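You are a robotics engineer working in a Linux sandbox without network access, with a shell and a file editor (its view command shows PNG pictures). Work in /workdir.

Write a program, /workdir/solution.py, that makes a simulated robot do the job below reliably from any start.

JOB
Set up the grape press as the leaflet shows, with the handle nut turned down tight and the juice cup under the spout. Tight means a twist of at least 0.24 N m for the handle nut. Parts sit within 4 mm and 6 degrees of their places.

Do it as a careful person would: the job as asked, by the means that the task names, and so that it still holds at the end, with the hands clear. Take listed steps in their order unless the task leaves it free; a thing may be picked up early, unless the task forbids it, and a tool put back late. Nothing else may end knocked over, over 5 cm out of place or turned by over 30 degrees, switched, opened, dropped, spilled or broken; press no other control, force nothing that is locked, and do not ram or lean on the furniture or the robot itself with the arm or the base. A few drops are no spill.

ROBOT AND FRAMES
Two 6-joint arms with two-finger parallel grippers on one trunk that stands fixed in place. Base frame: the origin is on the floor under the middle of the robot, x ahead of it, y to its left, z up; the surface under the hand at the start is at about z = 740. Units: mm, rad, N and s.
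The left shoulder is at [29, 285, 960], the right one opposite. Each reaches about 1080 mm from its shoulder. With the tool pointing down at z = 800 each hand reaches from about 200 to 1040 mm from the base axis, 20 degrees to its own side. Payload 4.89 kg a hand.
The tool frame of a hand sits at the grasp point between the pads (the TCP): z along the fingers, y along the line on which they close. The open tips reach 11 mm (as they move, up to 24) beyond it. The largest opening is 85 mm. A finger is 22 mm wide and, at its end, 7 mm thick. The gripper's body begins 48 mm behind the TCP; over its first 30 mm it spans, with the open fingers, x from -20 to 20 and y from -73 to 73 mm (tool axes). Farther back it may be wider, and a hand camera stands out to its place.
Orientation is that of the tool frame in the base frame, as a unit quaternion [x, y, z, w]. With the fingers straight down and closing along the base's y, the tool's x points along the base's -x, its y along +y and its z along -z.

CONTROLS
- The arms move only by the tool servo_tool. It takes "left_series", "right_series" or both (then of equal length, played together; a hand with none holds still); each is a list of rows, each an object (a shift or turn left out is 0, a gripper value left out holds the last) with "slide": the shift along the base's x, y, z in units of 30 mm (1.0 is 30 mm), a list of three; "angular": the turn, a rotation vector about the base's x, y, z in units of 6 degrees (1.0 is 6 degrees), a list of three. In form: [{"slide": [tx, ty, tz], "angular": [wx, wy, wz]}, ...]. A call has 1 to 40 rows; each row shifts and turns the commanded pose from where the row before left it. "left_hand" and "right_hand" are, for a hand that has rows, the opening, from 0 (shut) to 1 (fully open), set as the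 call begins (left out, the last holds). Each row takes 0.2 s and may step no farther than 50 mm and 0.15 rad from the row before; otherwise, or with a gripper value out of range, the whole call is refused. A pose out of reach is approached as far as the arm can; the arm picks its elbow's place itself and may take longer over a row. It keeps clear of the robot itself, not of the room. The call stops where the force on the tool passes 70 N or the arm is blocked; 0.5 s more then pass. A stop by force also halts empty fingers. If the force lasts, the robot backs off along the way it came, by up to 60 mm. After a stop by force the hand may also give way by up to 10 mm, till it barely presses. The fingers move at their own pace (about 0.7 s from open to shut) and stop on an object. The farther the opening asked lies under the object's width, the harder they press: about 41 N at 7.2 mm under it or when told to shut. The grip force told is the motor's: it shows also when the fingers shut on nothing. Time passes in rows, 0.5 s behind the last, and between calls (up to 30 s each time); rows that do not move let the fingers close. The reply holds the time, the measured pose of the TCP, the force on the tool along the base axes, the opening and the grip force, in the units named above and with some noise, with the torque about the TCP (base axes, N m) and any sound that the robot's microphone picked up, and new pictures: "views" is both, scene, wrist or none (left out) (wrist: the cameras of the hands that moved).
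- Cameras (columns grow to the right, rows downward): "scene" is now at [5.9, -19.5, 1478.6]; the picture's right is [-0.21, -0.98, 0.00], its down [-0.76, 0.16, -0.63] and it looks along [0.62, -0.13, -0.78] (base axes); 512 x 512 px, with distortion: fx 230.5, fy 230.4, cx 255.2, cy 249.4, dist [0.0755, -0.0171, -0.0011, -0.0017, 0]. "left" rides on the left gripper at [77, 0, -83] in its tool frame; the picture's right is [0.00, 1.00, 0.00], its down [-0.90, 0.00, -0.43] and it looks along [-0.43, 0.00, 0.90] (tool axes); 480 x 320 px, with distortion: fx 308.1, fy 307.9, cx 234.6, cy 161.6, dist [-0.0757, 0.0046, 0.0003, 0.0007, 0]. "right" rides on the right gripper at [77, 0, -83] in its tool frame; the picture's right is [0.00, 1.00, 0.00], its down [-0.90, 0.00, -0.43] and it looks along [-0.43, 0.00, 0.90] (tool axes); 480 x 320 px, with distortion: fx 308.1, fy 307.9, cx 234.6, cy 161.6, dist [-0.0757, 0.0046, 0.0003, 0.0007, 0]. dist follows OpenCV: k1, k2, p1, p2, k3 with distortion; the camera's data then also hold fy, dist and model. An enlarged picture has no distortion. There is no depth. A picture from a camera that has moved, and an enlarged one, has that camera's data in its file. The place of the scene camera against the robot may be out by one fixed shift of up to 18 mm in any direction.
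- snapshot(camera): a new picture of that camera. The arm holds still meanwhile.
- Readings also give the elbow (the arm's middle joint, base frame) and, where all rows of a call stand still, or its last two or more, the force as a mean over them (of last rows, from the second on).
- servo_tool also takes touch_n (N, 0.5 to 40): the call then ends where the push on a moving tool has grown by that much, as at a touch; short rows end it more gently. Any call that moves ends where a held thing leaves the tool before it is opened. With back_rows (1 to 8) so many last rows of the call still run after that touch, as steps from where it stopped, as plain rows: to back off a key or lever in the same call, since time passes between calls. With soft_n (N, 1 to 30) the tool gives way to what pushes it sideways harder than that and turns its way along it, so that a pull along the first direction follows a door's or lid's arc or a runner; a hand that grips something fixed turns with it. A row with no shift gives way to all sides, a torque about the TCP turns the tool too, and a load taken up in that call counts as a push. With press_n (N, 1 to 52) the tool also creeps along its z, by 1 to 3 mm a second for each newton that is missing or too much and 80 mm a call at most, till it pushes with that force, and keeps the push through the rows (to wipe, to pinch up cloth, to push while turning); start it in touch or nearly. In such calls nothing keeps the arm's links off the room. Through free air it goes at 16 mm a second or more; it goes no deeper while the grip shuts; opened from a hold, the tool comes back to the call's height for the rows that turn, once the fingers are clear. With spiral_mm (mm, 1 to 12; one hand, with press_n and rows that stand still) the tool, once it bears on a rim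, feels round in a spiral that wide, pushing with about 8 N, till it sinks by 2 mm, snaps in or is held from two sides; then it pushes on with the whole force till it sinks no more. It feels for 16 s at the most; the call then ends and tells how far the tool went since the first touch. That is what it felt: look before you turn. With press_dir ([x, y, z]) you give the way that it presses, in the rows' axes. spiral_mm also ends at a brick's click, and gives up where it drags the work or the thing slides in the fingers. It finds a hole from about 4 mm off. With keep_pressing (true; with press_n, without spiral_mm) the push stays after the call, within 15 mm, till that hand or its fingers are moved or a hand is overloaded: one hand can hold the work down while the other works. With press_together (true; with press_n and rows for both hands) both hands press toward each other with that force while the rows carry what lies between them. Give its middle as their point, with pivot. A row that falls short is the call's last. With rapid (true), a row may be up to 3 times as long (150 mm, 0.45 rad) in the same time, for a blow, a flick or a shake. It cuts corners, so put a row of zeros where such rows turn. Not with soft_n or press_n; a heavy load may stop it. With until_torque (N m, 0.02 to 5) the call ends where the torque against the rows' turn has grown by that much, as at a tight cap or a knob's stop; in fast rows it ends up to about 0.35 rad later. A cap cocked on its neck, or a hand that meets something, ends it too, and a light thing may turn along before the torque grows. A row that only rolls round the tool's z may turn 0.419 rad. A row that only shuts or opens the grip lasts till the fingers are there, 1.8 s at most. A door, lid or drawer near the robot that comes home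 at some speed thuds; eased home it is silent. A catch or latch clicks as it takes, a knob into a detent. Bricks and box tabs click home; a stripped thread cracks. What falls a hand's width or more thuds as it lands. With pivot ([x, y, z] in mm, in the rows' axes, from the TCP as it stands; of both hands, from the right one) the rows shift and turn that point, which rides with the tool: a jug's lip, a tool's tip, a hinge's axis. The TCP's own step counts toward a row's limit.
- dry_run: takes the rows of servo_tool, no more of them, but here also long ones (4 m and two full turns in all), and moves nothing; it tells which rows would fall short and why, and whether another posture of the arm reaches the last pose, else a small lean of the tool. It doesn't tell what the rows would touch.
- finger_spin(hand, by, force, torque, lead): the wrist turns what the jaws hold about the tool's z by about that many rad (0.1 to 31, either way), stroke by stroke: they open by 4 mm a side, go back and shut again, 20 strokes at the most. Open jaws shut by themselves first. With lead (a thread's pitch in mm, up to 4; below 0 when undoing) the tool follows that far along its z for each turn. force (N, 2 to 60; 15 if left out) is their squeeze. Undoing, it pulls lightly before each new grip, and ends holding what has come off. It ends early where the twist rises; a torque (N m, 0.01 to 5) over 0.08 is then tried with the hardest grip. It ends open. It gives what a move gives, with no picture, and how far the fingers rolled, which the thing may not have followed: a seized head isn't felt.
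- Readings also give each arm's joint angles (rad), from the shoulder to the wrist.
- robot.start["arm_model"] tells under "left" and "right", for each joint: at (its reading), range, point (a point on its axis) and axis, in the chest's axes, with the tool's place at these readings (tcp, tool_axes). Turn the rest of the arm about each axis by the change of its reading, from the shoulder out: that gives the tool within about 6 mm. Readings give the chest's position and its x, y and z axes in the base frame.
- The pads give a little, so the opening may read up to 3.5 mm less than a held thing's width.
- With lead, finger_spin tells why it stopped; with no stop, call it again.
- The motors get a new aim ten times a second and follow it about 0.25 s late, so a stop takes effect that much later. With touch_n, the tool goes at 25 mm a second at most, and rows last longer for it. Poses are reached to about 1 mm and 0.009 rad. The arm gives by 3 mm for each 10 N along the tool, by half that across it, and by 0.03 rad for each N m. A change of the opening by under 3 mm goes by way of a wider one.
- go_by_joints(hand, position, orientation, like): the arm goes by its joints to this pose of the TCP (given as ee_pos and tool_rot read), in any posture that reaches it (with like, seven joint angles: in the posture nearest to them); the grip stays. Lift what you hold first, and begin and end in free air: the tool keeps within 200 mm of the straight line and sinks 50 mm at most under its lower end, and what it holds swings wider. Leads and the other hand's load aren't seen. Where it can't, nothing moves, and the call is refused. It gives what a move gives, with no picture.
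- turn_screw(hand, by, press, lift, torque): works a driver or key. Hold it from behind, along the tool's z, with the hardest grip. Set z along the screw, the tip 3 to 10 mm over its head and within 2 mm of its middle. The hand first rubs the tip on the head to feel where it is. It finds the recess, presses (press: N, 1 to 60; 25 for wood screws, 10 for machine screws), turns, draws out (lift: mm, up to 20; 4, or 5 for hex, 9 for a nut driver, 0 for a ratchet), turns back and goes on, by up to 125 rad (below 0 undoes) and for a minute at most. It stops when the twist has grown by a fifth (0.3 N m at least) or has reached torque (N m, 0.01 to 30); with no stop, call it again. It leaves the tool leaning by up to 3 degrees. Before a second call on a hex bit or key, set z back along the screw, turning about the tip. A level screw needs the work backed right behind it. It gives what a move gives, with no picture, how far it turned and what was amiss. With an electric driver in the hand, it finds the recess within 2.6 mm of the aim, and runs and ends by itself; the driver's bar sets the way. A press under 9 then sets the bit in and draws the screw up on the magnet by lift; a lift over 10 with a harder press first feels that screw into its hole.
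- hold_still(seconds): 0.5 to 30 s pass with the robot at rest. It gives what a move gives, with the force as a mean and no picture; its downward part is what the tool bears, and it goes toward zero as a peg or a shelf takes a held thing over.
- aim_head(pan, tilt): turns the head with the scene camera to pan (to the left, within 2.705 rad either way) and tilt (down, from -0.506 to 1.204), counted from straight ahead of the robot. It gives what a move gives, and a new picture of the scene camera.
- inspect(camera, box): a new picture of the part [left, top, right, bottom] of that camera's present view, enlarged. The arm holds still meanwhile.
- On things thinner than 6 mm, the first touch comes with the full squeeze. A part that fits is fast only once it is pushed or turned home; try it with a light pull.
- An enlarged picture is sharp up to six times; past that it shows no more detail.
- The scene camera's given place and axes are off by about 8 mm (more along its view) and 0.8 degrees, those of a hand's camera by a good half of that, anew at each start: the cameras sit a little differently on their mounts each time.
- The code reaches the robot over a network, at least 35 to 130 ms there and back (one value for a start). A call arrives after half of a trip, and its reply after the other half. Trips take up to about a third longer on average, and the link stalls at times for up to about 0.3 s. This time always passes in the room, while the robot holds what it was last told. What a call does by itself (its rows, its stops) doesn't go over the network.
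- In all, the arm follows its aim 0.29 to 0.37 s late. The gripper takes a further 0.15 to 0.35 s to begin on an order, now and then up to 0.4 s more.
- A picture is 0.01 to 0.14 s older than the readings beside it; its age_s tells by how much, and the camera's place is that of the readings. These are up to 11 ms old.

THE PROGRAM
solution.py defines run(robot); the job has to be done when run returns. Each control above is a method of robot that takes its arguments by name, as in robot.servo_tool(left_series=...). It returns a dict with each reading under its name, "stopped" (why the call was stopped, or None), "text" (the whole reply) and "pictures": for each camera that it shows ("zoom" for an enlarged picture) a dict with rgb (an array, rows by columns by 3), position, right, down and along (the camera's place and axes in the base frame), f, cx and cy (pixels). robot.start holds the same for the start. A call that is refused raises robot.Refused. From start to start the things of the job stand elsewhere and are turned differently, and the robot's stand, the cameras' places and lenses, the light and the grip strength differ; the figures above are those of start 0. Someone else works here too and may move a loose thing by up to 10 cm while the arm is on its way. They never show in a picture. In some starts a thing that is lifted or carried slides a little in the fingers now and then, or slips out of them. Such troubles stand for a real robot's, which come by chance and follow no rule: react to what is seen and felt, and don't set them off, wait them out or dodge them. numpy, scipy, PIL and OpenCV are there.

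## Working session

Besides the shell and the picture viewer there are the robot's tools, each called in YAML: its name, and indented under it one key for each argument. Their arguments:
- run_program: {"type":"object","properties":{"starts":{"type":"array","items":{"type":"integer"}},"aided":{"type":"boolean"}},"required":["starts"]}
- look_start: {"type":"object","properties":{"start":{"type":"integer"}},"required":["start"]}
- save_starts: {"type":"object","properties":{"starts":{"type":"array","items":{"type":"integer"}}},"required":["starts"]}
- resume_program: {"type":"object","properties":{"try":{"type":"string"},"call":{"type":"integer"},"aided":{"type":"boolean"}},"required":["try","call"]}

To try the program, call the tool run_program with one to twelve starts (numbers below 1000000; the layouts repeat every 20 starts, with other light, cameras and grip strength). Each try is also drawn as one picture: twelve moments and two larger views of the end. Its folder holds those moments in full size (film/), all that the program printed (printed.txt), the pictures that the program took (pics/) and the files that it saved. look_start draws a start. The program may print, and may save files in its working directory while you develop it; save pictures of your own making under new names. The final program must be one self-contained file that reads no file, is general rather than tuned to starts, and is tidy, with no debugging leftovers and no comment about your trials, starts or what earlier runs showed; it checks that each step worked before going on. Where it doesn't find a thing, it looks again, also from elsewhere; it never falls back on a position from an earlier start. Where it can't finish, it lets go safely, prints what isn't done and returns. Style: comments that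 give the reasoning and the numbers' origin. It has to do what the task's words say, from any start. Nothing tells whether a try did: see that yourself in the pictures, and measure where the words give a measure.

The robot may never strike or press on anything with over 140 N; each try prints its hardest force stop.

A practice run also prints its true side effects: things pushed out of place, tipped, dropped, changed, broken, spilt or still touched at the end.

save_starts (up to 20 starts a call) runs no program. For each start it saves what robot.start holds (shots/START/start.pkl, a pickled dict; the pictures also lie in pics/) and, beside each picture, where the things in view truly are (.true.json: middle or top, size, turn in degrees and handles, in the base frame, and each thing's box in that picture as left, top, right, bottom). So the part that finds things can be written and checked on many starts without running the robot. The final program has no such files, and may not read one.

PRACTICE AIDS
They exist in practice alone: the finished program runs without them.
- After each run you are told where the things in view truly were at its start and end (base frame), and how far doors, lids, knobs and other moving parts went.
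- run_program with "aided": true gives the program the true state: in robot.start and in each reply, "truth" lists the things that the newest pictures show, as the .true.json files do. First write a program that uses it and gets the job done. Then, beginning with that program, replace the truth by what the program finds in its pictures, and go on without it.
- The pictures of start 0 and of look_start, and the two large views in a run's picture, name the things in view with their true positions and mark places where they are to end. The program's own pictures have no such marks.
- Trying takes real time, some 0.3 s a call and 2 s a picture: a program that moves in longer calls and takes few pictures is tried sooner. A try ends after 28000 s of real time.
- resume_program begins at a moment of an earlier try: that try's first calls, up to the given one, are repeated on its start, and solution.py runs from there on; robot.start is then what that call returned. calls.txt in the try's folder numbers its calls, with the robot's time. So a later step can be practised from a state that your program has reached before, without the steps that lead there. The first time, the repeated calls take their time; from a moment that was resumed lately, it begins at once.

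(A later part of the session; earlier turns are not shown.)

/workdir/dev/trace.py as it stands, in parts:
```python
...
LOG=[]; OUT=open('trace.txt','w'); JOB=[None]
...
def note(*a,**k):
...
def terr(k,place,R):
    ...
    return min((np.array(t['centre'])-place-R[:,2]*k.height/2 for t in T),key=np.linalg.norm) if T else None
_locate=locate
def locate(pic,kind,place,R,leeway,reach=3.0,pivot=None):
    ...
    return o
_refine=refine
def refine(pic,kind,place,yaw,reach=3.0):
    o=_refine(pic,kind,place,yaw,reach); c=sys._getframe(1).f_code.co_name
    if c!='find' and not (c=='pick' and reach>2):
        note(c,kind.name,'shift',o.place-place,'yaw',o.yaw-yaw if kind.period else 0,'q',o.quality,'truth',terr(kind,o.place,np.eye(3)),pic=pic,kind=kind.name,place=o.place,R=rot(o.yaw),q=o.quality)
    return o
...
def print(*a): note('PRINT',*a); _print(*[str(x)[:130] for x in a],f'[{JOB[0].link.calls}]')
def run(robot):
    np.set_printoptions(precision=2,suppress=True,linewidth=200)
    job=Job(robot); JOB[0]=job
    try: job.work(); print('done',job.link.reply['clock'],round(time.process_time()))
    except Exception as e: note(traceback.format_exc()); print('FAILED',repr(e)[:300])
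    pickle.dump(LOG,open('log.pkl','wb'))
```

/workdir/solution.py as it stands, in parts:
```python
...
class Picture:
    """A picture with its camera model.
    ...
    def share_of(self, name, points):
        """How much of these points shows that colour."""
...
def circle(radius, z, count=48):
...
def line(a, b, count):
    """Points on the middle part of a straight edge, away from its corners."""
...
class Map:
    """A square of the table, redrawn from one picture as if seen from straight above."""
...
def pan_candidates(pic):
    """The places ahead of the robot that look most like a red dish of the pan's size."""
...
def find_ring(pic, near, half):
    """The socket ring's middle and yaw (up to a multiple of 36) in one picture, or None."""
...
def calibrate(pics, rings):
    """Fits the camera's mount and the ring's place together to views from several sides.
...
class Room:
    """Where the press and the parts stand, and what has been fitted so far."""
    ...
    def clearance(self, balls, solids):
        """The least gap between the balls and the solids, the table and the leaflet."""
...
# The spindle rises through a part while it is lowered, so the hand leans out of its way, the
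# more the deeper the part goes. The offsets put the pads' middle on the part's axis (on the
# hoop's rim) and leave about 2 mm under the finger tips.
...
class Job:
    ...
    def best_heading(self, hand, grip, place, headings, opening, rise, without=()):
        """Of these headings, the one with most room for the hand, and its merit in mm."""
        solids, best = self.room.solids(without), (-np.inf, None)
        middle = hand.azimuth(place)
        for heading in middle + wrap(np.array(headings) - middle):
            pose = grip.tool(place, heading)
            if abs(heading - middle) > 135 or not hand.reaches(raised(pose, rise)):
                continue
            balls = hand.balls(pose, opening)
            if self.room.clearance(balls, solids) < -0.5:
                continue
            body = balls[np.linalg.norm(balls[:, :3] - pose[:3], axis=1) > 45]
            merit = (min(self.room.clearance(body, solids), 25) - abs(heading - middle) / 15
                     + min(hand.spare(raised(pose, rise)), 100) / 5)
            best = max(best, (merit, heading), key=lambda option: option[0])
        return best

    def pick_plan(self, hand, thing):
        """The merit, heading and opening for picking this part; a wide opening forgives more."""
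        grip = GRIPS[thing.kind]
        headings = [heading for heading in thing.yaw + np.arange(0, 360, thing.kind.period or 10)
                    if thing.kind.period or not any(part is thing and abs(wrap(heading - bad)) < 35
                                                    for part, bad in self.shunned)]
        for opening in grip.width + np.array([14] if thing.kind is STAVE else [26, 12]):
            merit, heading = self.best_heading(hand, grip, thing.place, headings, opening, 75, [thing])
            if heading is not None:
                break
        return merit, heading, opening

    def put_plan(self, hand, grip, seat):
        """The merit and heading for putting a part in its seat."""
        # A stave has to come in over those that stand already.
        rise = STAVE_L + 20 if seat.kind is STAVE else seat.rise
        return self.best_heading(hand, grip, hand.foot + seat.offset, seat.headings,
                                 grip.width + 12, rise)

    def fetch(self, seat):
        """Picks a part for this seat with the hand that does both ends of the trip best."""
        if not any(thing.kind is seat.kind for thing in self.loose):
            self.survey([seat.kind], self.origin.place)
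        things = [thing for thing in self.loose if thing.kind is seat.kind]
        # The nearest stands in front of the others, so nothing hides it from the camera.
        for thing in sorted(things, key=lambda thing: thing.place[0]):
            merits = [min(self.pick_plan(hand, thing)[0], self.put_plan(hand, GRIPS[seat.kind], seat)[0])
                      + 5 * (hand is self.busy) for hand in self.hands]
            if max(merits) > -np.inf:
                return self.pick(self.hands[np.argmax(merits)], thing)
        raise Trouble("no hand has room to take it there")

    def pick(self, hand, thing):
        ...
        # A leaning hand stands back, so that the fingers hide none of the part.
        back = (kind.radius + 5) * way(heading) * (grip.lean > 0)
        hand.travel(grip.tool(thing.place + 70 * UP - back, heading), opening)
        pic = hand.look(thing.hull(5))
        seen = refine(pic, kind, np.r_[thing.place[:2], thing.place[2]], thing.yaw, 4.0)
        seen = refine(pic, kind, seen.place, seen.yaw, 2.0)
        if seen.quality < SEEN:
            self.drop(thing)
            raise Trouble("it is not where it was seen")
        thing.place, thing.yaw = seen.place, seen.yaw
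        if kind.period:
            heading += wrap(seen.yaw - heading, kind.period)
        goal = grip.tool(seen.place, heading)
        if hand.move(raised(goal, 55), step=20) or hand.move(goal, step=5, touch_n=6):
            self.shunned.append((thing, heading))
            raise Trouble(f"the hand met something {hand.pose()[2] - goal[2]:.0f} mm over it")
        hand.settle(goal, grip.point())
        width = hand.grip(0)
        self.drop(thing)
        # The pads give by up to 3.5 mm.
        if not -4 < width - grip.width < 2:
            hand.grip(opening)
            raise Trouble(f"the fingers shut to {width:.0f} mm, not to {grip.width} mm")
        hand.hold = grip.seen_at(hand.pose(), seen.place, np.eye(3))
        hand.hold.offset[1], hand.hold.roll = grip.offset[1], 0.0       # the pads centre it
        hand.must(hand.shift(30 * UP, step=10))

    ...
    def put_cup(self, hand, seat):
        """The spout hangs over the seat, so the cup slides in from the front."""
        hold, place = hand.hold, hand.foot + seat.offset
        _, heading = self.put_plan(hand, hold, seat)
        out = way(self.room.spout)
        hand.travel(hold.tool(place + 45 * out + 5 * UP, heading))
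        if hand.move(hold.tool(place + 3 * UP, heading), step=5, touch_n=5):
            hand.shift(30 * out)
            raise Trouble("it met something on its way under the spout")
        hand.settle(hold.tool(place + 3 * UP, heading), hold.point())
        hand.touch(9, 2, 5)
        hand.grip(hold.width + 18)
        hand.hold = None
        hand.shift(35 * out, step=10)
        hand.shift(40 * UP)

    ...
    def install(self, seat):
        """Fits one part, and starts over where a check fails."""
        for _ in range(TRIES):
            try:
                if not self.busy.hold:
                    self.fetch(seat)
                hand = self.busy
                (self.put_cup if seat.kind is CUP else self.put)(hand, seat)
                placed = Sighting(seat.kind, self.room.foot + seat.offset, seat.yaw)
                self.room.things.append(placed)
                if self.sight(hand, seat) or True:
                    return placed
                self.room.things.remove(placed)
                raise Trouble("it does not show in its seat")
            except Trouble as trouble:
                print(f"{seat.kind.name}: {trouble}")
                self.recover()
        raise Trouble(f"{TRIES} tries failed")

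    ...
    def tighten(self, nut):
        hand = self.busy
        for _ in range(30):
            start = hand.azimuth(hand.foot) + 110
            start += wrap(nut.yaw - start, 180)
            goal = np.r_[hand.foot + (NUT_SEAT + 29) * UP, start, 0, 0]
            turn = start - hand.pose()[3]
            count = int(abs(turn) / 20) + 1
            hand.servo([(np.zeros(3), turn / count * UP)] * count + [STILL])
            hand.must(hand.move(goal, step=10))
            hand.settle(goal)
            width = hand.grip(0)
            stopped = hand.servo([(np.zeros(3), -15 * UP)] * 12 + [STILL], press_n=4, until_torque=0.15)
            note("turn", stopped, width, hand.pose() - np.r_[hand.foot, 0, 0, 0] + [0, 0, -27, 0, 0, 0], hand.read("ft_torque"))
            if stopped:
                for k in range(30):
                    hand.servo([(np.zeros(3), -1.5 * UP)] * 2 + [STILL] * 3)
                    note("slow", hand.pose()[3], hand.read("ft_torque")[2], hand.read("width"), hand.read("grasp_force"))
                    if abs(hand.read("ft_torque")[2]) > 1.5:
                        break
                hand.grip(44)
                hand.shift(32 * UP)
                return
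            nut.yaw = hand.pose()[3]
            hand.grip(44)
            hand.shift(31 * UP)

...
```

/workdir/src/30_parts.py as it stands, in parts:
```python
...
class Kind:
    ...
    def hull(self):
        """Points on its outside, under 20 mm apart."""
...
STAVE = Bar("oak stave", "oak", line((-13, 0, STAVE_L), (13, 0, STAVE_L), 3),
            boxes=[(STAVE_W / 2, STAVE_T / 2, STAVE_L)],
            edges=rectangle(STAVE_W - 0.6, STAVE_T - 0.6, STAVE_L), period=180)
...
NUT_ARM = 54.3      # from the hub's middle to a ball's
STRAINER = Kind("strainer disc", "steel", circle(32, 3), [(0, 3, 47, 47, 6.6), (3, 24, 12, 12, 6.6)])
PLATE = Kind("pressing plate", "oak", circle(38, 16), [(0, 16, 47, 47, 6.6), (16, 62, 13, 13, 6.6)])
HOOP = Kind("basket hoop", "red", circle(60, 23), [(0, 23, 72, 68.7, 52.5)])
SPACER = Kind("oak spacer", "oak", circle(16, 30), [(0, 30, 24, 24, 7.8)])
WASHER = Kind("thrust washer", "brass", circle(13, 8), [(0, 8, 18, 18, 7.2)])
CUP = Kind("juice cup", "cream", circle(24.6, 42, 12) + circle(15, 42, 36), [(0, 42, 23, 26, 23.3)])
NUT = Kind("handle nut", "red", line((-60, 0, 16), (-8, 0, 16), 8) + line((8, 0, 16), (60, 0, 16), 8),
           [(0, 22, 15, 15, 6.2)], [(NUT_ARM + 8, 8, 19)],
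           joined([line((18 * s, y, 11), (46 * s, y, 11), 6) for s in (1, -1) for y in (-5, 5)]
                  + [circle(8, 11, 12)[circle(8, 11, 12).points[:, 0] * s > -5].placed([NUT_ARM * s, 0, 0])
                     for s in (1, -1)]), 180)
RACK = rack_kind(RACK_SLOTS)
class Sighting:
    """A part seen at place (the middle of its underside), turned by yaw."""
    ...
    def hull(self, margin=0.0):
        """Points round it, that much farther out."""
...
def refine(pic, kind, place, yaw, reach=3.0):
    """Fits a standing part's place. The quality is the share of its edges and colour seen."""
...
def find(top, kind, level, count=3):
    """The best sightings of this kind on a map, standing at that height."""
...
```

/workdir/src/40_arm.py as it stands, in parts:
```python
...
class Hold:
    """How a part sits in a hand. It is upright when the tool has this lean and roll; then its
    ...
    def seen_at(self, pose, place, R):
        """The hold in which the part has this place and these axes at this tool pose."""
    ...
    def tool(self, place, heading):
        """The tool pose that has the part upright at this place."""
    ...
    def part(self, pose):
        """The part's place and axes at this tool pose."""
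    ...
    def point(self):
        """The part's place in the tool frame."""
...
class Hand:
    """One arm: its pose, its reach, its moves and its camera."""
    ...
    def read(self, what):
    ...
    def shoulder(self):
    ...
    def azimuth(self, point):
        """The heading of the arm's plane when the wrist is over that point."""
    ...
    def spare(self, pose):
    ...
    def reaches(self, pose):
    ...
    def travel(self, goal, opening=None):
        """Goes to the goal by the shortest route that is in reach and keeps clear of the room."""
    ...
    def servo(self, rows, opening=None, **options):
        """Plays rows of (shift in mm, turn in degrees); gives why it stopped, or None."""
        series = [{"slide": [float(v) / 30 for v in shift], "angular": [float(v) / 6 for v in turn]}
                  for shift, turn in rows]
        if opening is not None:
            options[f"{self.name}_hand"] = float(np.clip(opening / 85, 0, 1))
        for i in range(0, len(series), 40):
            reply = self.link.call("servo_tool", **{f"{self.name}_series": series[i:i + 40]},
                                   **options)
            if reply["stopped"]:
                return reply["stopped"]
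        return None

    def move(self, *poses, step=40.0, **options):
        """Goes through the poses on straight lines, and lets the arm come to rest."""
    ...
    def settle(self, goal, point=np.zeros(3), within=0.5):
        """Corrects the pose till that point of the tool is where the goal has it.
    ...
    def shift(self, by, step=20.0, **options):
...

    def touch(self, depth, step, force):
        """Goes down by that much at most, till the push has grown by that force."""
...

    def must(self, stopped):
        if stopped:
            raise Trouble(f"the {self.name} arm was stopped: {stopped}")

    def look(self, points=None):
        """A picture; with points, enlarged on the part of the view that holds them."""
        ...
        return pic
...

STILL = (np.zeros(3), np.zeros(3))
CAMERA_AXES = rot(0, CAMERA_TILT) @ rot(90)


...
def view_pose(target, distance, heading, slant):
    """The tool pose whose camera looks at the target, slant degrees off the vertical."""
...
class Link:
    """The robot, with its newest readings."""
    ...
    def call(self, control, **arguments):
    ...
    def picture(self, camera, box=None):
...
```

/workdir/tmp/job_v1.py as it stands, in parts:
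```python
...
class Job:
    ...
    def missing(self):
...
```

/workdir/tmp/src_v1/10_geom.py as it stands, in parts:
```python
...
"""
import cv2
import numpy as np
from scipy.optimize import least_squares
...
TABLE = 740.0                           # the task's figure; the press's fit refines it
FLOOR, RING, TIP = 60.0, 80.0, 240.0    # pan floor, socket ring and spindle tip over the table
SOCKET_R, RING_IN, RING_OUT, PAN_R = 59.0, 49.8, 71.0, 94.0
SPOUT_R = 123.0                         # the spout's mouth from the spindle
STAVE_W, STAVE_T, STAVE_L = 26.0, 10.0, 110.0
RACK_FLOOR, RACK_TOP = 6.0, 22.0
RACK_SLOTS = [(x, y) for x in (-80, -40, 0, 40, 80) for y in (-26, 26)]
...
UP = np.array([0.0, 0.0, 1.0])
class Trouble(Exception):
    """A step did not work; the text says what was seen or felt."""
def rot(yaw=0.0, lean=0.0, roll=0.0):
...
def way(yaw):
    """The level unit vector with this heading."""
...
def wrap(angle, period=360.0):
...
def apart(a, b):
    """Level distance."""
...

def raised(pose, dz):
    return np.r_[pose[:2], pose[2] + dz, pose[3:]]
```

```bash
cd /workdir && python - <<'E'
p='src/30_parts.py'; s=open(p).read()
s=s.replace('[(0, 23, 72, 68.7, 52.5)]','[(0, 23, 72, 68, 52.7)]').replace('[(0, 42, 23, 26, 23.3)]','[(0, 42.2, 22.8, 26, 23.3)]')
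s=s.replace('circle(38, 16), [(0, 16, 47, 47, 6.6), (16, 62, 13, 13, 6.6)]','circle(38, 15), [(0, 15.2, 47, 47, 6.4), (15.2, 61.4, 12.8, 12.8, 6.4)]')
open(p,'w').write(s)
p='src/40_arm.py'; s=open(p).read()
old=s[s.index('    def touch(self'):s.index('    def look(self')]
s=s.replace(old,'''    def must(self, stopped):
        if stopped:
            raise Trouble(f"the {self.name} arm was stopped: {stopped}")

''')
s=s.replace('''            if reply["stopped"]:
                return reply["stopped"]''','''            if self.hold and self.read("width") < self.hold.width - PAD_GIVE:
                raise Trouble("the fingers have closed on less than they held")
            if reply["stopped"]:
                return reply["stopped"]''')
s=s.replace('''STILL = (np.zeros(3), np.zeros(3))
''','''STILL = (np.zeros(3), np.zeros(3))
PAD_GIVE = 4.5      # a held thing may read 3.5 mm too narrow, and its size is known to 1 mm
''')
open(p,'w').write(s)
E
cat > src/50_survey.py <<'E'


# ---------------------------------------------------------------- finding things

# A sighting's quality is the share of a part's edges and colour that show. A look-alike has up
# to half of them in a wide picture, and less in an enlarged one, where edges are told apart.
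SURE, SURE_ENLARGED, POSSIBLE = 0.7, 0.55, 0.4


class Scout:
    """Both hands, and what their cameras have found out about the room."""

    def __init__(self, robot):
        self.link = Link(robot)
        self.hands = [Hand(self.link, "left"), Hand(self.link, "right")]
        self.busy = self.room = None
        self.loose = []         # the parts that wait to be fitted

    def add(self, thing):
        self.loose.append(thing)
        self.room.things.append(thing)

    def remove(self, thing):
        self.loose.remove(thing)
        self.room.things.remove(thing)

    def park(self, hand):
        """Takes the hand high up to its own side, out of the head camera's view of the table."""
        goal = np.array([420, hand.side * 520, TABLE + 360, 0, 0, 0.0])
        if hand.room:
            hand.travel(goal)
        else:
            hand.must(hand.move(raised(hand.pose(), max(0, goal[2] - hand.pose()[2])), goal))

    def use(self, hand):
        """Only one hand is at the press at a time."""
        if self.busy not in (None, hand):
            self.park(self.busy)
        self.busy = hand

    def view(self, hand, target, distance, turn=0.0, slant=20.0):
        """Brings the camera to look at the target; a flatter view takes less reach."""
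        heading = hand.azimuth(target) + turn
        while hand.spare(view_pose(target, distance, heading, slant)) < 25 and slant < 70:
            slant += 3
        self.use(hand)
        hand.travel(view_pose(target, distance, heading, slant), 85)

    def measure_press(self, hand, near):
        """Views the socket ring from several sides, which also calibrates the hand's camera.

        Views from far and near tell a shift of the camera from a turn."""
        pics, rings, half = [], [], 60
        for turn, slant, distance in ((0, 25, 370), (65, 45, 330), (0, 58, 330), (0, 55, 215),
                                      (-65, 45, 330), (-20, 25, 450)):
            if distance < 300 and not rings:
                break       # it is not safe to go near a thing that has not been measured
            self.view(hand, near, distance, turn, slant)
            pic = hand.look(circle(RING_OUT + half / 2 + 5, 0).points + near)
            ring = find_ring(pic, near, half)
            if ring is not None:
                pics.append(pic)
                rings.append(ring)
                near, half = np.r_[ring[:2], TABLE + RING], 15
        if len(rings) < 3:
            raise Trouble(f"the socket ring showed in only {len(rings)} views")
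        hand.mount, ring, miss = calibrate(pics, rings)
        if miss > 1.0:
            raise Trouble(f"the views of the socket ring differ by {miss:.1f} pixels")
        hand.foot = np.r_[ring[:2], ring[2] - RING]
        hand.cast = hand.look().cast        # the last view has much bare table in it
        return ring

    def pans(self):
        """Places where the head camera sees a pan; the head turns when those are used up."""
        for pan in (None, 0.0, -0.5, 0.5):
            for hand in self.hands:
                self.park(hand)
            if pan is not None:
                self.link.call("aim_head", pan=pan, tilt=0.75)
            yield from pan_candidates(Picture(self.link.picture("scene")))

    def find_press(self):
        for near in self.pans():
            self.room = self.hands[0].room = self.hands[1].room = Room(near)
            try:
                left = self.measure_press(self.hands[0], near)
                self.room.foot = self.hands[0].foot
                right = self.measure_press(self.hands[1], left[:3])
                break
            except Trouble as trouble:
                print(f"Press: {trouble}; looking again.")
        else:
            raise Trouble("the press was not found")
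        self.room.foot = np.mean([hand.foot for hand in self.hands], 0)
        # The sockets give the yaw up to a tenth of a turn; the spout and three feet settle it.
        yaw = left[3] + wrap(right[3] - left[3], 36) / 2
        pic = self.busy.look()
        marks = np.vstack([line((100, 0, 62), (SPOUT_R, 0, 60), 6).points]
                          + [[105 * way(a) + 4 * UP] * 2 for a in (60, 180, 300)])
        self.room.spout = max(yaw + np.arange(0, 360, 36),
                              key=lambda a: pic.share_of("red", marks @ rot(a).T + self.room.foot))

    def look_closely(self, hand, guess):
        """Finds the part within 25 mm of the guess in an enlarged picture, or gives None."""
        kind = guess.kind
        top = Map(hand.look(guess.hull(15)), guess.place, kind.radius + 25,
                  max(0.5, kind.radius / 80))
        return next(iter(find(top, kind, guess.place[2], 1)), None)

    def scan(self, hand, target, kinds, turn):
        """Looks down on the target for these kinds, and gives those that are still missing."""
        self.view(hand, target, 450, turn)
        top, kinds = Map(hand.look(), target, 330, 1.5), list(kinds)
        for kind in dict.fromkeys(kinds):
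            known = [thing for thing in self.room.things if thing.kind is kind]
            for seen in find(top, kind, standing_level(hand, kind), 3 + len(known)):
                if (kind not in kinds or seen.quality < POSSIBLE
                        or any(apart(seen.place, thing.place) < 15 for thing in self.room.things)):
                    continue
                if seen.quality < SURE:
                    seen = self.look_closely(hand, seen)
                    if not seen or seen.quality < SURE_ENLARGED:
                        continue
                kinds.remove(kind)
                self.add(seen)
        return kinds

    def survey(self, kinds, near=None):
        """Looks near that place and then over all the table, till these kinds are found."""
        # A view covers some 600 by 350 mm beside the fingers; these overlap round the press.
        targets = [self.room.foot + (dx, dy, 0) for dx, dy in (
            (-150, -130), (30, -180), (-150, 130), (10, 270), (-150, -300), (-150, 300))]
        if near is not None:
            targets.insert(0, np.r_[near[:2], self.room.foot[2]])
        for turn in (0, 45, -45):
            for target in targets:
                hand = self.hands[int(target[1] < self.room.foot[1])]
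                try:
                    kinds = self.scan(hand, target, kinds, turn - hand.azimuth(target))
                except Trouble as trouble:
                    print(f"Survey: {trouble}; looking from elsewhere.")
                if not kinds:
                    return
        raise Trouble("not found: " + ", ".join(kind.name for kind in kinds))

    def find_staves(self):
        """Looks straight at the rack: seen in part, it can be mistaken by one row of slots."""
        rack = next(thing for thing in self.loose if thing.kind is RACK)
        hand = min(self.hands, key=lambda hand: apart(hand.shoulder(), rack.place))
        self.view(hand, rack.place + 60 * UP, 430)
        again = find(Map(hand.look(), rack.place, 190, 1.5), RACK, hand.foot[2])
        if again and again[0].quality > SURE_ENLARGED:
            rack.place, rack.yaw = again[0].place, again[0].yaw
        for x, y in RACK_SLOTS:
            self.add(Sighting(STAVE, rack.place + rot(rack.yaw) @ (x, y, RACK_FLOOR), rack.yaw))
        return hand


def standing_level(hand, kind):
    """The height of a waiting part's underside, as this hand measures heights."""
    return hand.foot[2] + (RACK_FLOOR if kind is STAVE else 0.0)
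E
cat > src/60_job.py <<'E'


# ---------------------------------------------------------------- the job

# The spindle rises through a part while it is lowered, so the hand leans out of its way, the
# more the deeper the part goes. The offsets put the pads' middle on the part's axis (on the
# hoop's rim) and leave about 2 mm under the finger tips.
GRIPS = {STRAINER: Hold(STRAINER, 24, 43, (9, 0, -30)), PLATE: Hold(PLATE, 26, 41, (9, 0, -54)),
         SPACER: Hold(SPACER, 48, 32, (8, 0, -28)), WASHER: Hold(WASHER, 36, 0, (0, 0, -24)),
         NUT: Hold(NUT, 30, 0, (0, 0, -27)), STAVE: Hold(STAVE, 10, 36, (7, 0, -112)),
         HOOP: Hold(HOOP, 18, 36, (7, 61, -32)), CUP: Hold(CUP, 52, 36, (8, 0, -36))}

# Each level is the top of the part below; the nut hangs on the thread 10 mm over its seat.
PLATE_SEAT, SPACER_SEATS, WASHER_SEAT, NUT_SEAT, THREAD = 84, (146, 176), 206, 214, 224
HOOP_SEAT = FLOOR + STAVE_L - 20        # its groove is 20 mm deep
CUP_R = SPOUT_R + 2.5                   # the spout's mouth ends just short of the cup's middle
TIGHT = 0.55                            # N m: the task's 0.24 and six times the reading's noise

# Rounded edges guide a part in from 1.5 mm off, and each move lands up to 1 mm off by chance:
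# so the middle is tried twice, and then these places (ahead, left) round it.
PROBES = [(0, 0), (0, 0), (2, 0), (-2, 0), (0, 1.5), (0, -1.5), (4, 0), (-4, 0)]
TRIES = 8


class Seat:
    """Where a part belongs: at offset from the press's foot.

    It is brought in rise mm higher, and meets what guides it mouth mm over the seat."""

    def __init__(self, kind, offset, mouth, rise, headings=range(0, 360, 10)):
        self.kind, self.offset, self.mouth, self.rise = kind, offset, mouth, rise
        self.headings = headings


def on_spindle(kind, level):
    return Seat(kind, level * UP, TIP - level, TIP + 16 - level)


def socket(angle):
    """A stave comes in over those that stand, where the camera also sees all of it."""
    return Seat(STAVE, SOCKET_R * way(angle) + FLOOR * UP, RING - FLOOR, STAVE_L + 15,
                (angle + 90, angle - 90))


class Job(Scout):
    def __init__(self, robot):
        super().__init__(robot)
        self.todo = ["strainer", "pressing plate", "staves", "hoop", "spacers", "washer",
                     "handle nut", "cup"]
        self.origin = None      # the part that was last reached for, as it stood
        self.heading = 0.0      # and the hand's heading then
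        self.lost = False       # whether that part has to be looked for
        self.shunned = []       # (part, heading) where the hand met something unknown

    # -------------------------------------------------------- picking

    def best_heading(self, hand, grip, place, headings, opening, rise, without=()):
        """Of these headings, the one with most room for the hand, and its merit in mm."""
        solids, best = self.room.solids(without), (-np.inf, None)
        middle = hand.azimuth(place)
        for heading in middle + wrap(np.array(headings) - middle):
            pose = grip.tool(place, heading)
            if abs(heading - middle) > 135 or not hand.reaches(raised(pose, rise)):
                continue
            balls = hand.balls(pose, opening)
            if self.room.clearance(balls, solids) < -0.5:
                continue
            # Room round the gripper's body and reach to spare count up to a point, and a
            # straight wrist settles the rest.
            body = balls[np.linalg.norm(balls[:, :3] - pose[:3], axis=1) > 45]
            merit = (min(self.room.clearance(body, solids), 25) - abs(heading - middle) / 15
                     + min(hand.spare(raised(pose, rise)), 100) / 5)
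            best = max(best, (merit, heading), key=lambda option: option[0])
        return best

    def pick_plan(self, hand, thing):
        """The merit, heading and opening for picking this part; a wide opening forgives more."""
        grip, period = GRIPS[thing.kind], thing.kind.period
        bad = [heading for part, heading in self.shunned if part is thing and not period]
        headings = [heading for heading in thing.yaw + np.arange(0, 360, period or 10)
                    if all(abs(wrap(heading - other)) > 35 for other in bad)]
        for opening in grip.width + np.array([14] if thing.kind is STAVE else [26, 12]):
            merit, heading = self.best_heading(hand, grip, thing.place, headings, opening, 75,
                                               [thing])
            if heading is not None:
                break
        return merit, heading, opening

    def put_plan(self, hand, grip, seat):
        """The merit and heading for putting a part in its seat."""
        return self.best_heading(hand, grip, hand.foot + seat.offset, seat.headings,
                                 grip.width + 12, seat.rise)

    def fetch(self, seat):
        """Lifts a part for this seat with the hand that does both ends of the trip best."""
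        if self.lost:
            self.survey([self.origin.kind], self.origin.place)
            self.lost = False
        things = [thing for thing in self.loose if thing.kind is seat.kind]
        # The nearest stands in front of the others, so nothing hides it from the camera.
        for thing in sorted(things, key=lambda thing: thing.place[0]):
            merits = [min(self.pick_plan(hand, thing)[0],
                          self.put_plan(hand, GRIPS[seat.kind], seat)[0]) + 5 * (hand is self.busy)
                      for hand in self.hands]
            if max(merits) > -np.inf:
                hand = self.hands[np.argmax(merits)]
                self.grasp(hand, thing)
                return hand.must(hand.shift(30 * UP, step=10))
        self.shunned = []
        raise Trouble("no hand has room to take it there")

    def grasp(self, hand, thing):
        """Measures the part from close by, comes down round it by feel and shuts the fingers."""
        kind, grip = thing.kind, GRIPS[thing.kind]
        _, heading, opening = self.pick_plan(hand, thing)
        if heading is None:
            raise Trouble("the hand has no room round it")
        self.origin, self.heading = thing, heading
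        self.use(hand)
        # A leaning hand stands back, so that the fingers hide none of the part.
        back = (kind.radius + 5) * way(heading) * (grip.lean > 0)
        hand.travel(grip.tool(thing.place + 70 * UP - back, heading), opening)
        pic = hand.look(thing.hull(5))
        seen = refine(pic, kind, np.r_[thing.place[:2], standing_level(hand, kind)], thing.yaw, 4)
        seen = refine(pic, kind, seen.place, seen.yaw, 2)
        if seen.quality < 0.3:      # the bare table's grain matches a tenth of the edges
            self.remove(thing)
            self.lost = True
            raise Trouble("it is not where it was seen")
        thing.place, thing.yaw = seen.place, seen.yaw
        if kind.period:
            heading += wrap(seen.yaw - heading, kind.period)
        goal = grip.tool(seen.place, heading)
        if hand.move(raised(goal, 55), step=20) or hand.move(goal, step=5, touch_n=6):
            self.shunned.append((thing, heading))
            raise Trouble(f"the hand met something {hand.pose()[2] - goal[2]:.0f} mm over it")
        hand.settle(goal, grip.point())
        width = hand.grip(0)
        self.remove(thing)
        if not -PAD_GIVE < width - grip.width < 2:
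            self.lost = True
            hand.grip(opening)
            raise Trouble(f"the fingers shut to {width:.0f} mm, not to {grip.width} mm")
        hand.hold = grip.seen_at(hand.pose(), seen.place, np.eye(3))
        hand.hold.offset[1], hand.hold.roll = grip.offset[1], 0.0       # the pads centre it

    def release(self, hand, wider=12):
        hold, hand.hold = hand.hold, None
        hand.grip(hold.width + wider)

    def set_down(self, hand):
        """Puts the held part back where it stood."""
        with suppress(Trouble):
            hand.travel(hand.hold.tool(self.origin.place + 25 * UP, self.heading))
        hand.shift((self.room.foot[2] - hand.pose()[2]) * UP, step=4, touch_n=8)
        self.release(hand)
        hand.shift(35 * UP, step=10)
        self.lost = True

    # -------------------------------------------------------- fitting

    def check_hold(self, hand):
        """Measures the part in the fingers: it may have slid down or turned about the pads."""
        hold, pose, pic = hand.hold, hand.pose(), hand.look()
        place, R = hold.part(pose)
        # The hoop is pinched on its sloping rim, so it can tip sideways too.
        leeway = (2, 1, 4, 4 if hold.kind is HOOP else 1, 3, 1 * bool(hold.kind.period))
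        fits = []
        for slide, swing in product((0, -6, 6), (0, -5, 5)):
            turn = Rotation.from_rotvec(swing * R[:, 1], degrees=True).as_matrix()
            guess = pose[:3] + turn @ (place - pose[:3]) + slide * UP
            fits.append(locate(pic, hold.kind, guess, turn @ R, leeway, 4, pose[:3]))
        # A pose far from the expected one has to match clearly better to be believed.
        seen, turned, share = max(fits, key=lambda f: f[2] - 0.01 * np.linalg.norm(f[0] - place))
        # Changes under 2 mm and 2 degrees are no more than the fit's own error.
        if share > SURE_ENLARGED and (np.linalg.norm(seen - place) > 2 or tilt(R.T @ turned) > 2):
            hand.hold = hold.seen_at(pose, seen, turned)
        return share

    def lower(self, hand, seat, heading):
        """Brings the held part into its seat by feel, and gives its height over the seat."""
        hold, place = hand.hold, hand.foot + seat.offset

        def height():
            return hold.part(hand.pose())[0][2] - place[2]

        # Dragging a part over a rim would turn it in the fingers, so it is lifted in between.
        for ahead, left in PROBES:
            goal = hold.tool(place + rot(heading) @ (ahead, left, seat.mouth + 4), heading)
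            hand.must(hand.move(goal, step=5, touch_n=8))
            hand.settle(goal, hold.point())
            hand.shift(-13 * UP, step=2.5, touch_n=10)
            if height() < seat.mouth - 6:
                break
            hand.shift((seat.mouth + 4 - height()) * UP)
        else:
            raise Trouble("it bears on the rim wherever it is tried")
        # The arm gives by 3 mm for 10 N, so aiming 5 mm too deep presses the part home.
        for _ in range(3):
            hand.shift(-(height() + 5) * UP, step=4, touch_n=12)
            if height() < 3:
                break
        return height()

    def put(self, hand, seat):
        _, heading = self.put_plan(hand, hand.hold, seat)
        if heading is not None:
            hand.travel(hand.hold.tool(hand.foot + seat.offset + seat.rise * UP, heading))
        if heading is None or self.check_hold(hand) < 0.35:
            self.set_down(hand)
            raise Trouble("it sits askew in the fingers")
        height = self.lower(hand, seat, heading)
        if seat.kind is HOOP:
            # Its far side can rest on a stave while the near side is home.
            self.check_hold(hand)
            place, R = hand.hold.part(hand.pose())
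            height = place[2] - hand.foot[2] - HOOP_SEAT
            if tilt(R) > 4:
                raise Trouble(f"it lies {tilt(R):.0f} degrees askew on the staves")
        # A part that is on the spindle falls the last bit by itself.
        if not -5 < height < (4 if seat.kind in (STAVE, HOOP) else 10):
            raise Trouble(f"it stops {height:.0f} mm over its seat")
        self.release(hand)
        self.room.things.append(Sighting(seat.kind, self.room.foot + seat.offset, heading))
        hand.shift(32 * UP, step=10)

    def sight(self, hand, kind, offset, slant=35):
        """Looks for a part at this offset from the press's foot, from up to three sides."""
        place = hand.foot + offset
        for turn in (0, 40, -40):
            self.view(hand, place + kind.height * UP, 300, turn, slant)
            seen = self.look_closely(hand, Sighting(kind, place, 0))
            if seen and seen.quality > POSSIBLE:
                return seen
        return None

    def recover(self, seat, start_over):
        """Frees the hand after trouble. Tells whether the part has fallen into its seat."""
        hand = self.busy
        hold, hand.hold = hand.hold, None
        width = hand.grip(0) if hold else 0
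        place = hold.part(hand.pose())[0] if hold else None
        hand.shift(30 * UP, step=5, touch_n=15)
        if width > 3:
            start_over |= width < hold.width - PAD_GIVE
            hand.hold, hold.width = hold, width
            if start_over:
                self.set_down(hand)
        elif hold:
            if apart(place, hand.foot + seat.offset) < 15:
                seen = self.sight(hand, seat.kind, seat.offset)
                if seen and apart(seen.place, hand.foot + seat.offset) < 3:
                    self.room.things.append(seen)
                    return True
            self.origin.place[:2], self.lost = place[:2], True
        return False

    def install(self, seat, put=None):
        """Fetches a part and fits it, and tries again where a check fails."""
        for attempt in range(TRIES):
            try:
                if not self.busy.hold:
                    self.fetch(seat)
                return (put or self.put)(self.busy, seat)
            except Trouble as trouble:
                print(f"{seat.kind.name}: {trouble}")
            with suppress(Trouble):
                if self.recover(seat, start_over=attempt % 3 == 2):
                    return None
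        raise Trouble(f"{TRIES} tries with the {seat.kind.name} failed")

    # -------------------------------------------------------- the nut and the cup

    def screw_down(self, hand, yaw):
        """Turns the nut by half turns till it holds the twist; gives the twist that was read."""
        # The grip takes in the hub at any height on the thread; the open tips clear the handle.
        low, high = (hand.foot + (NUT_SEAT + dz) * UP for dz in (29, 60))
        middle = hand.azimuth(hand.foot)
        # The thread's 10 mm at a pitch of 1.5 are 14 half turns.
        for stroke in range(24):
            # A stroke ends 70 degrees past the wrist's middle, which leaves 80 for tightening.
            heading = middle + 60 + wrap(yaw - middle - 60, 180)
            goal = np.r_[low, heading, 0, 0]
            if stroke:
                hand.must(hand.move(np.r_[high, yaw, 0, 0], np.r_[high, heading, 0, 0]))
            else:
                hand.travel(np.r_[high, heading, 0, 0], 44)
            hand.must(hand.move(goal, step=5, touch_n=8))
            hand.settle(goal)
            if not -PAD_GIVE < hand.grip(0) - GRIPS[NUT].width < 2:
                raise Trouble(f"the fingers shut to {hand.read('width'):.0f} mm on its hub")
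            rows = int(np.ceil((heading - middle + 70) / 15))
            turn = (np.zeros(3), (middle - 70 - heading) / rows * UP)
            # Quick rows stop late, so they only go till the twist begins to rise.
            if hand.servo([turn] * rows + [STILL], press_n=4, until_torque=0.15):
                # Should the hub slip, the handle comes to bear on a finger after 30 degrees.
                for _ in range(20):
                    hand.must(hand.servo([(np.zeros(3), -2 * UP)] * 2 + [STILL] * 3))
                    if hand.read("ft_torque")[2] > TIGHT:
                        return hand.read("ft_torque")[2]
            yaw = hand.pose()[3]
            hand.grip(44)
        raise Trouble("it turns without getting tight")

    def tighten(self):
        hand, nut = self.busy, self.room.things[-1]
        for _ in range(3):
            try:
                seen = self.sight(hand, NUT, (NUT_SEAT + THREAD) / 2 * UP, 20)
                if not seen:
                    raise Trouble("it does not show on the spindle")
                nut.yaw = seen.yaw
                try:
                    twist = self.screw_down(hand, nut.yaw)
                finally:
                    nut.yaw = hand.pose()[3]
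                    hand.grip(44)
                    hand.shift(40 * UP, step=10)
                # Seen at 45 degrees, a nut that is too high seems as far off the spindle.
                seen = self.sight(hand, NUT, NUT_SEAT * UP, 45)
                if not seen or apart(seen.place, hand.foot) > 3.5:
                    raise Trouble("it does not show down on the washer")
                nut.place, nut.yaw = seen.place, seen.yaw
                return print(f"The handle nut holds {twist:.2f} N m.")
            except Trouble as trouble:
                print(f"handle nut: {trouble}")
        raise Trouble("the handle nut could not be tightened")

    def slide_cup(self, hand, place):
        """Takes the cup from where it stands to that place, 3 mm over the table."""
        heading, out = hand.pose()[3], way(hand.pose()[3] + 180)
        hand.shift(-22 * UP, step=2, touch_n=5)
        # Where the cup touches, it stands on the table, however far it has slid in the fingers.
        place = np.r_[place[:2], hand.hold.part(hand.pose())[0][2] + 4]
        hand.shift(4 * UP)
        goal = hand.hold.tool(place, heading)
        if hand.move(goal, step=4, touch_n=5):
            hand.shift(45 * out, step=5)
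            raise Trouble("it met something on its way under the spout")
        hand.settle(goal, hand.hold.point())
        hand.shift(-10 * UP, step=2, touch_n=5)
        self.release(hand, 18)
        hand.shift(35 * out, step=10)
        hand.shift(40 * UP)

    def put_cup(self, hand, seat):
        """The spout hangs 10 mm over the cup's rim, so the cup comes in from the front."""
        _, heading = self.put_plan(hand, hand.hold, seat)
        if heading is None:
            raise Trouble("the hand has no room under the spout")
        place = hand.foot + seat.offset
        hand.travel(hand.hold.tool(place + 45 * way(self.room.spout) + 14 * UP, heading))
        for _ in range(4):
            self.slide_cup(hand, place)
            cup = Sighting(CUP, place, 0)
            self.add(cup)
            seen = self.sight(hand, CUP, seat.offset)
            if not seen:
                self.remove(cup)
                self.origin, self.lost = cup, True
                raise Trouble("it does not show under the spout")
            # The picture is good to 1 mm, so 2.5 keeps within the task's 4.
            if apart(seen.place, place) < 2.5:
                return
            print(f"juice cup: it stands {apart(seen.place, place):.1f} mm off")
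            cup.place = seen.place
            self.grasp(hand, cup)
        self.release(hand, 18)
        raise Trouble("it does not stay in its place")

    # -------------------------------------------------------- the leaflet's steps

    def work(self):
        self.find_press()
        self.survey([STRAINER, PLATE, RACK, HOOP, SPACER, SPACER, WASHER, NUT, CUP])
        stave_hand = self.find_staves()
        # The sockets that the hand by the rack finds hardest come first, while there is room.
        sockets = sorted((socket(self.room.spout + a) for a in range(18, 360, 36)),
                         key=lambda seat: self.put_plan(stave_hand, GRIPS[STAVE], seat)[0])
        for seats in ([on_spindle(STRAINER, FLOOR)], [on_spindle(PLATE, PLATE_SEAT)], sockets,
                      [Seat(HOOP, HOOP_SEAT * UP, 20, TIP + 16 - HOOP_SEAT)],
                      [on_spindle(SPACER, level) for level in SPACER_SEATS],
                      [on_spindle(WASHER, WASHER_SEAT)]):
            for seat in seats:
                self.install(seat)
            self.todo.pop(0)
        self.install(on_spindle(NUT, THREAD))
        self.tighten()
        self.todo.pop(0)
        self.install(Seat(CUP, CUP_R * way(self.room.spout), 0, 60, [self.room.spout + 180]),
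                     self.put_cup)
        self.todo.pop(0)

    def leave(self):
        """Sets down whatever is still held and takes the hand away."""
        hand = self.busy
        if hand and hand.hold:
            self.set_down(hand)
        if hand:
            self.park(hand)
E
cat > src/70_run.py <<'E'


def run(robot):
    job = Job(robot)
    try:
        job.work()
        print("The press is set up.")
    except Trouble as trouble:
        print(f"Stopped: {trouble}. Not done: {', '.join(job.todo)}.")
    try:
        job.leave()
    except Trouble as trouble:
        print(f"The hand could not be taken away: {trouble}.")
E
python - <<'E'
p='/workdir/src/10_geom.py'; s=open(p).read()
s=s.replace('import cv2\n','from contextlib import suppress\nfrom itertools import product\n\nimport cv2\n')
s=s.replace('''def raised(pose''','''def tilt(R):
    """How far these axes' z is from upright."""
    return float(np.degrees(np.arccos(min(1.0, R[2, 2]))))


def raised(pose''')
open(p,'w').write(s)
p='/workdir/dev/trace.py'; s=open(p).read()
old=s[s.index('_locate=locate'):s.index('_refine=refine')]
s=s.replace(old,'''_locate=locate; FITS=[]
def locate(pic,kind,place,R,leeway,reach=3.0,pivot=None):
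    o=_locate(pic,kind,place,R,leeway,reach,pivot)
    if sys._getframe(1).f_code.co_name!='refine': FITS.append((pic,o))
    return o
_check=Job.check_hold
def check_hold(self,hand):
    FITS.clear(); pose=hand.pose(); h0=hand.hold; place,R=h0.part(pose); q=_check(self,hand); kind=h0.kind
    pic,o=next(f for f in FITS if f[1][2]==q)
    note('hold',hand.name[0],kind.name,'shift',R.T@(o[0]-place),'turn',Rotation.from_matrix(R.T@o[1]).as_rotvec(degrees=True),'q',q,'ADOPT' if hand.hold is not h0 else '','truth',terr(kind,*o[:2]),pic=pic,kind=kind.name,place=o[0],R=o[1],place0=place,R0=R,q=q,pivot=pose[:3])
    return q
Job.check_hold=check_hold
_lower=Job.lower
def lower(self,hand,seat,heading):
    c=self.link.calls; h=_lower(self,hand,seat,heading); note('lowered',seat.kind.name,h,'calls',self.link.calls-c,hand.read('ft_force'),hand.read('grasp_force')); return h
Job.lower=lower
_sight=Job.sight
def sight(self,hand,kind,offset,*a):
    s=_sight(self,hand,kind,offset,*a); note('sight',kind.name,s and s.place-hand.foot-offset,s and s.quality); return s
Job.sight=sight
_mp=Scout.measure_press
def measure_press(self,hand,near):
    r=_mp(self,hand,near); note('cal',hand.name,hand.mount,r); return r
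Scout.measure_press=measure_press
''')
s=s.replace("not (c=='pick' and reach>2)","not (c=='grasp' and reach>2)")
old=s[s.index('def run(robot):'):]
s=s.replace(old,'''_run=run; _init=Job.__init__
def init(self,robot): JOB[0]=self; _init(self,robot)
Job.__init__=init
def run(robot):
    np.set_printoptions(precision=2,suppress=True,linewidth=200)
    try: _run(robot); note('cpu',time.process_time(),'foot',JOB[0].room.foot,'spout',JOB[0].room.spout)
    except Exception as e: note(traceback.format_exc()); print('CRASH',repr(e)[:300])
    pickle.dump(LOG,open('log.pkl','wb'))
''')
open(p,'w').write(s)
E
cat src/*.py dev/trace.py > solution.py && python -c "import solution" && echo ok
```

```text
ok
```

run_program:
  starts: [4,0,2]
  aided: true

```text
start 4: the program ran to its end; ended at 1101 s after 471 calls; force stops 0; side effects: none; picture: runs/020_start4/film.png
truly, at the start (base frame, mm): strainer disc middle [474.0, 211.0, 752.0], turned -153.0 degrees; pressing plate middle [555.0, -265.0, 771.0], turned 90.0 degrees; oak spacer middle [473.0, 97.0, 755.0], turned 84.0 degrees; oak spacer middle [441.0, 19.0, 755.0], turned 91.0 degrees; thrust washer middle [502.0, -117.0, 744.0], turned -164.0 degrees; oak stave middle [603.0, 267.0, 801.0], turned 167.0 degrees; oak stave middle [642.0, 258.0, 801.0], turned 167.0 degrees; oak stave middle [681.0, 249.0, 801.0], turned 167.0 degrees; oak stave middle [720.0, 240.0, 801.0], turned 167.0 degrees; oak stave middle [759.0, 231.0, 801.0], turned 167.0 degrees; oak stave middle [591.0, 216.0, 801.0], turned 167.0 degrees; oak stave middle [630.0, 207.0, 801.0], turned 167.0 degrees; oak stave middle [669.0, 198.0, 801.0], turned 167.0 degrees; oak stave middle [708.0, 189.0, 801.0],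 turned 167.0 degrees; oak stave middle [747.0, 181.0, 801.0], turned 167.0 degrees; basket hoop middle [715.0, -259.0, 751.0], turned -159.0 degrees
truly, at the end (base frame, mm): pressing plate middle [680.0, -40.0, 855.0], turned 109.0 degrees; oak spacer middle [680.0, -40.0, 931.0], turned 64.0 degrees; oak spacer middle [680.0, -40.0, 901.0], turned 70.0 degrees; oak stave middle [715.0, -88.0, 855.0], turned -144.0 degrees; oak stave middle [646.0, 8.0, 855.0], turned -144.0 degrees; oak stave middle [624.0, -58.0, 855.0], turned 108.0 degrees; oak stave middle [715.0, 7.0, 855.0], turned 144.0 degrees; oak stave middle [646.0, -88.0, 855.0], turned 144.0 degrees; oak stave middle [736.0, -58.0, 855.0], turned -108.0 degrees; oak stave middle [624.0, -22.0, 855.0], turned -108.0 degrees; oak stave middle [736.0, -22.0, 855.0], turned -72.0 degrees; oak stave middle [680.0, -99.0, 855.0], turned 180.0 degrees; basket hoop middle [680.0, -41.0, 901.0], turned -142.0 degrees; juice cup middle [555.0, -39.0, 761.0], turned 49.0 degrees; handle nut middle [680.0, -40.0, 965.0], turned 158.0 degrees; beech pusher middle [575.0, 550.0, 796.0], turned 90.0 degrees
oak stave: it stops 13 mm over its seat [220]
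The handle nut holds 0.70 N m. [451]
The press is set up. [470]

start 0: the program ran to its end; ended at 1164 s after 572 calls; force stops 0; side effects: none; picture: runs/020_start0/film.png
truly, at the start (base frame, mm): strainer disc middle [539.0, 150.0, 752.0], turned 64.0 degrees; pressing plate middle [605.0, -351.0, 771.0], turned 125.0 degrees; oak spacer middle [515.0, 2.0, 755.0], turned -73.0 degrees; oak spacer middle [544.0, -83.0, 755.0], turned 8.0 degrees; thrust washer middle [571.0, -145.0, 744.0], turned 97.0 degrees; oak stave middle [670.0, 207.0, 801.0], turned 174.0 degrees; oak stave middle [710.0, 203.0, 801.0], turned 174.0 degrees; oak stave middle [750.0, 198.0, 801.0], turned 174.0 degrees; oak stave middle [790.0, 194.0, 801.0], turned 174.0 degrees; oak stave middle [830.0, 190.0, 801.0], turned 174.0 degrees; oak stave middle [665.0, 155.0, 801.0], turned 174.0 degrees; oak stave middle [705.0, 151.0, 801.0], turned 174.0 degrees; oak stave middle [744.0, 147.0, 801.0], turned 174.0 degrees; oak stave middle [784.0, 143.0, 801.0], turned 174.0 degrees; oak stave middle [824.0, 138.0, 801.0], turned 174.0 degrees; basket hoop middle [758.0, -279.0, 751.0], turned 90.0 degrees
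truly, at the end (base frame, mm): strainer disc middle [729.0, -90.0, 812.0], turned 54.0 degrees; pressing plate middle [730.0, -89.0, 855.0], turned 150.0 degrees; oak spacer middle [730.0, -90.0, 901.0], turned -84.0 degrees; oak spacer middle [730.0, -90.0, 931.0], turned 17.0 degrees; oak stave middle [765.0, -138.0, 855.0], turned -144.0 degrees; oak stave middle [695.0, -42.0, 855.0], turned -144.0 degrees; oak stave middle [674.0, -108.0, 855.0], turned 108.0 degrees; oak stave middle [730.0, -149.0, 855.0], turned -180.0 degrees; oak stave middle [695.0, -138.0, 855.0], turned 144.0 degrees; oak stave middle [786.0, -108.0, 855.0], turned -108.0 degrees; oak stave middle [674.0, -72.0, 855.0], turned -108.0 degrees; oak stave middle [786.0, -72.0, 855.0], turned 108.0 degrees; oak stave middle [730.0, -31.0, 855.0], turned 180.0 degrees; oak stave middle [765.0, -42.0, 855.0], turned 144.0 degrees; basket hoop middle [730.0, -91.0, 901.0], turned 107.0 degrees; juice cup middle [606.0, -90.0, 761.0], turned 92.0 degrees
pressing plate: the fingers have closed on less than they held [74]
oak stave: it stops 14 mm over its seat [199]
oak stave: it stops 13 mm over its seat [209]
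oak stave: it stops 13 mm over its seat [248]
The handle nut holds 0.70 N m. [549]
The press is set up. [571]

start 2: the program ran to its end; ended at 1109 s after 524 calls; force stops 0; side effects: none; picture: runs/020_start2/film.png
truly, at the start (base frame, mm): strainer disc middle [637.0, 72.0, 752.0], turned 80.0 degrees; pressing plate middle [714.0, -305.0, 771.0], turned 94.0 degrees; oak spacer middle [832.0, 212.0, 755.0], turned -140.0 degrees; oak spacer middle [617.0, -34.0, 755.0], turned 75.0 degrees; thrust washer middle [628.0, -352.0, 744.0], turned 4.0 degrees; oak stave middle [743.0, 141.0, 801.0], turned 178.0 degrees; oak stave middle [782.0, 139.0, 801.0], turned 178.0 degrees; oak stave middle [822.0, 137.0, 801.0], turned 178.0 degrees; oak stave middle [862.0, 136.0, 801.0], turned 178.0 degrees; oak stave middle [902.0, 134.0, 801.0], turned 178.0 degrees; oak stave middle [740.0, 89.0, 801.0], turned 178.0 degrees; oak stave middle [780.0, 87.0, 801.0], turned 178.0 degrees; oak stave middle [820.0, 85.0, 801.0], turned 178.0 degrees; oak stave middle [860.0, 84.0, 801.0], turned 178.0 degrees; oak stave middle [900.0, 82.0, 801.0], turned 178.0 degrees; basket hoop middle [884.0, -286.0, 751.0], turned 82.0 degrees
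truly, at the end (base frame, mm): strainer disc middle [831.0, -90.0, 812.0], turned 73.0 degrees; pressing plate middle [829.0, -90.0, 855.0], turned 93.0 degrees; oak spacer middle [830.0, -89.0, 931.0], turned -164.0 degrees; oak spacer middle [830.0, -89.0, 901.0], turned 65.0 degrees; oak stave middle [886.0, -108.0, 855.0], turned -108.0 degrees; oak stave middle [774.0, -71.0, 855.0], turned -108.0 degrees; oak stave middle [796.0, -42.0, 855.0], turned -144.0 degrees; oak stave middle [864.0, -42.0, 855.0], turned 144.0 degrees; oak stave middle [796.0, -137.0, 855.0], turned 144.0 degrees; oak stave middle [865.0, -137.0, 855.0], turned -144.0 degrees; oak stave middle [886.0, -71.0, 855.0], turned 108.0 degrees; oak stave middle [830.0, -148.0, 855.0], turned -179.0 degrees; oak stave middle [774.0, -108.0, 855.0], turned 108.0 degrees; basket hoop middle [830.0, -90.0, 901.0], turned 92.0 degrees; juice cup middle [703.0, -90.0, 761.0], turned 92.0 degrees; handle nut middle [830.0, -90.0, 965.0], turned -30.0 degrees
oak stave: it stops 13 mm over its seat [136]
oak stave: it stops 13 mm over its seat [222]
The handle nut holds 0.63 N m. [503]
The press is set up. [523]
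```

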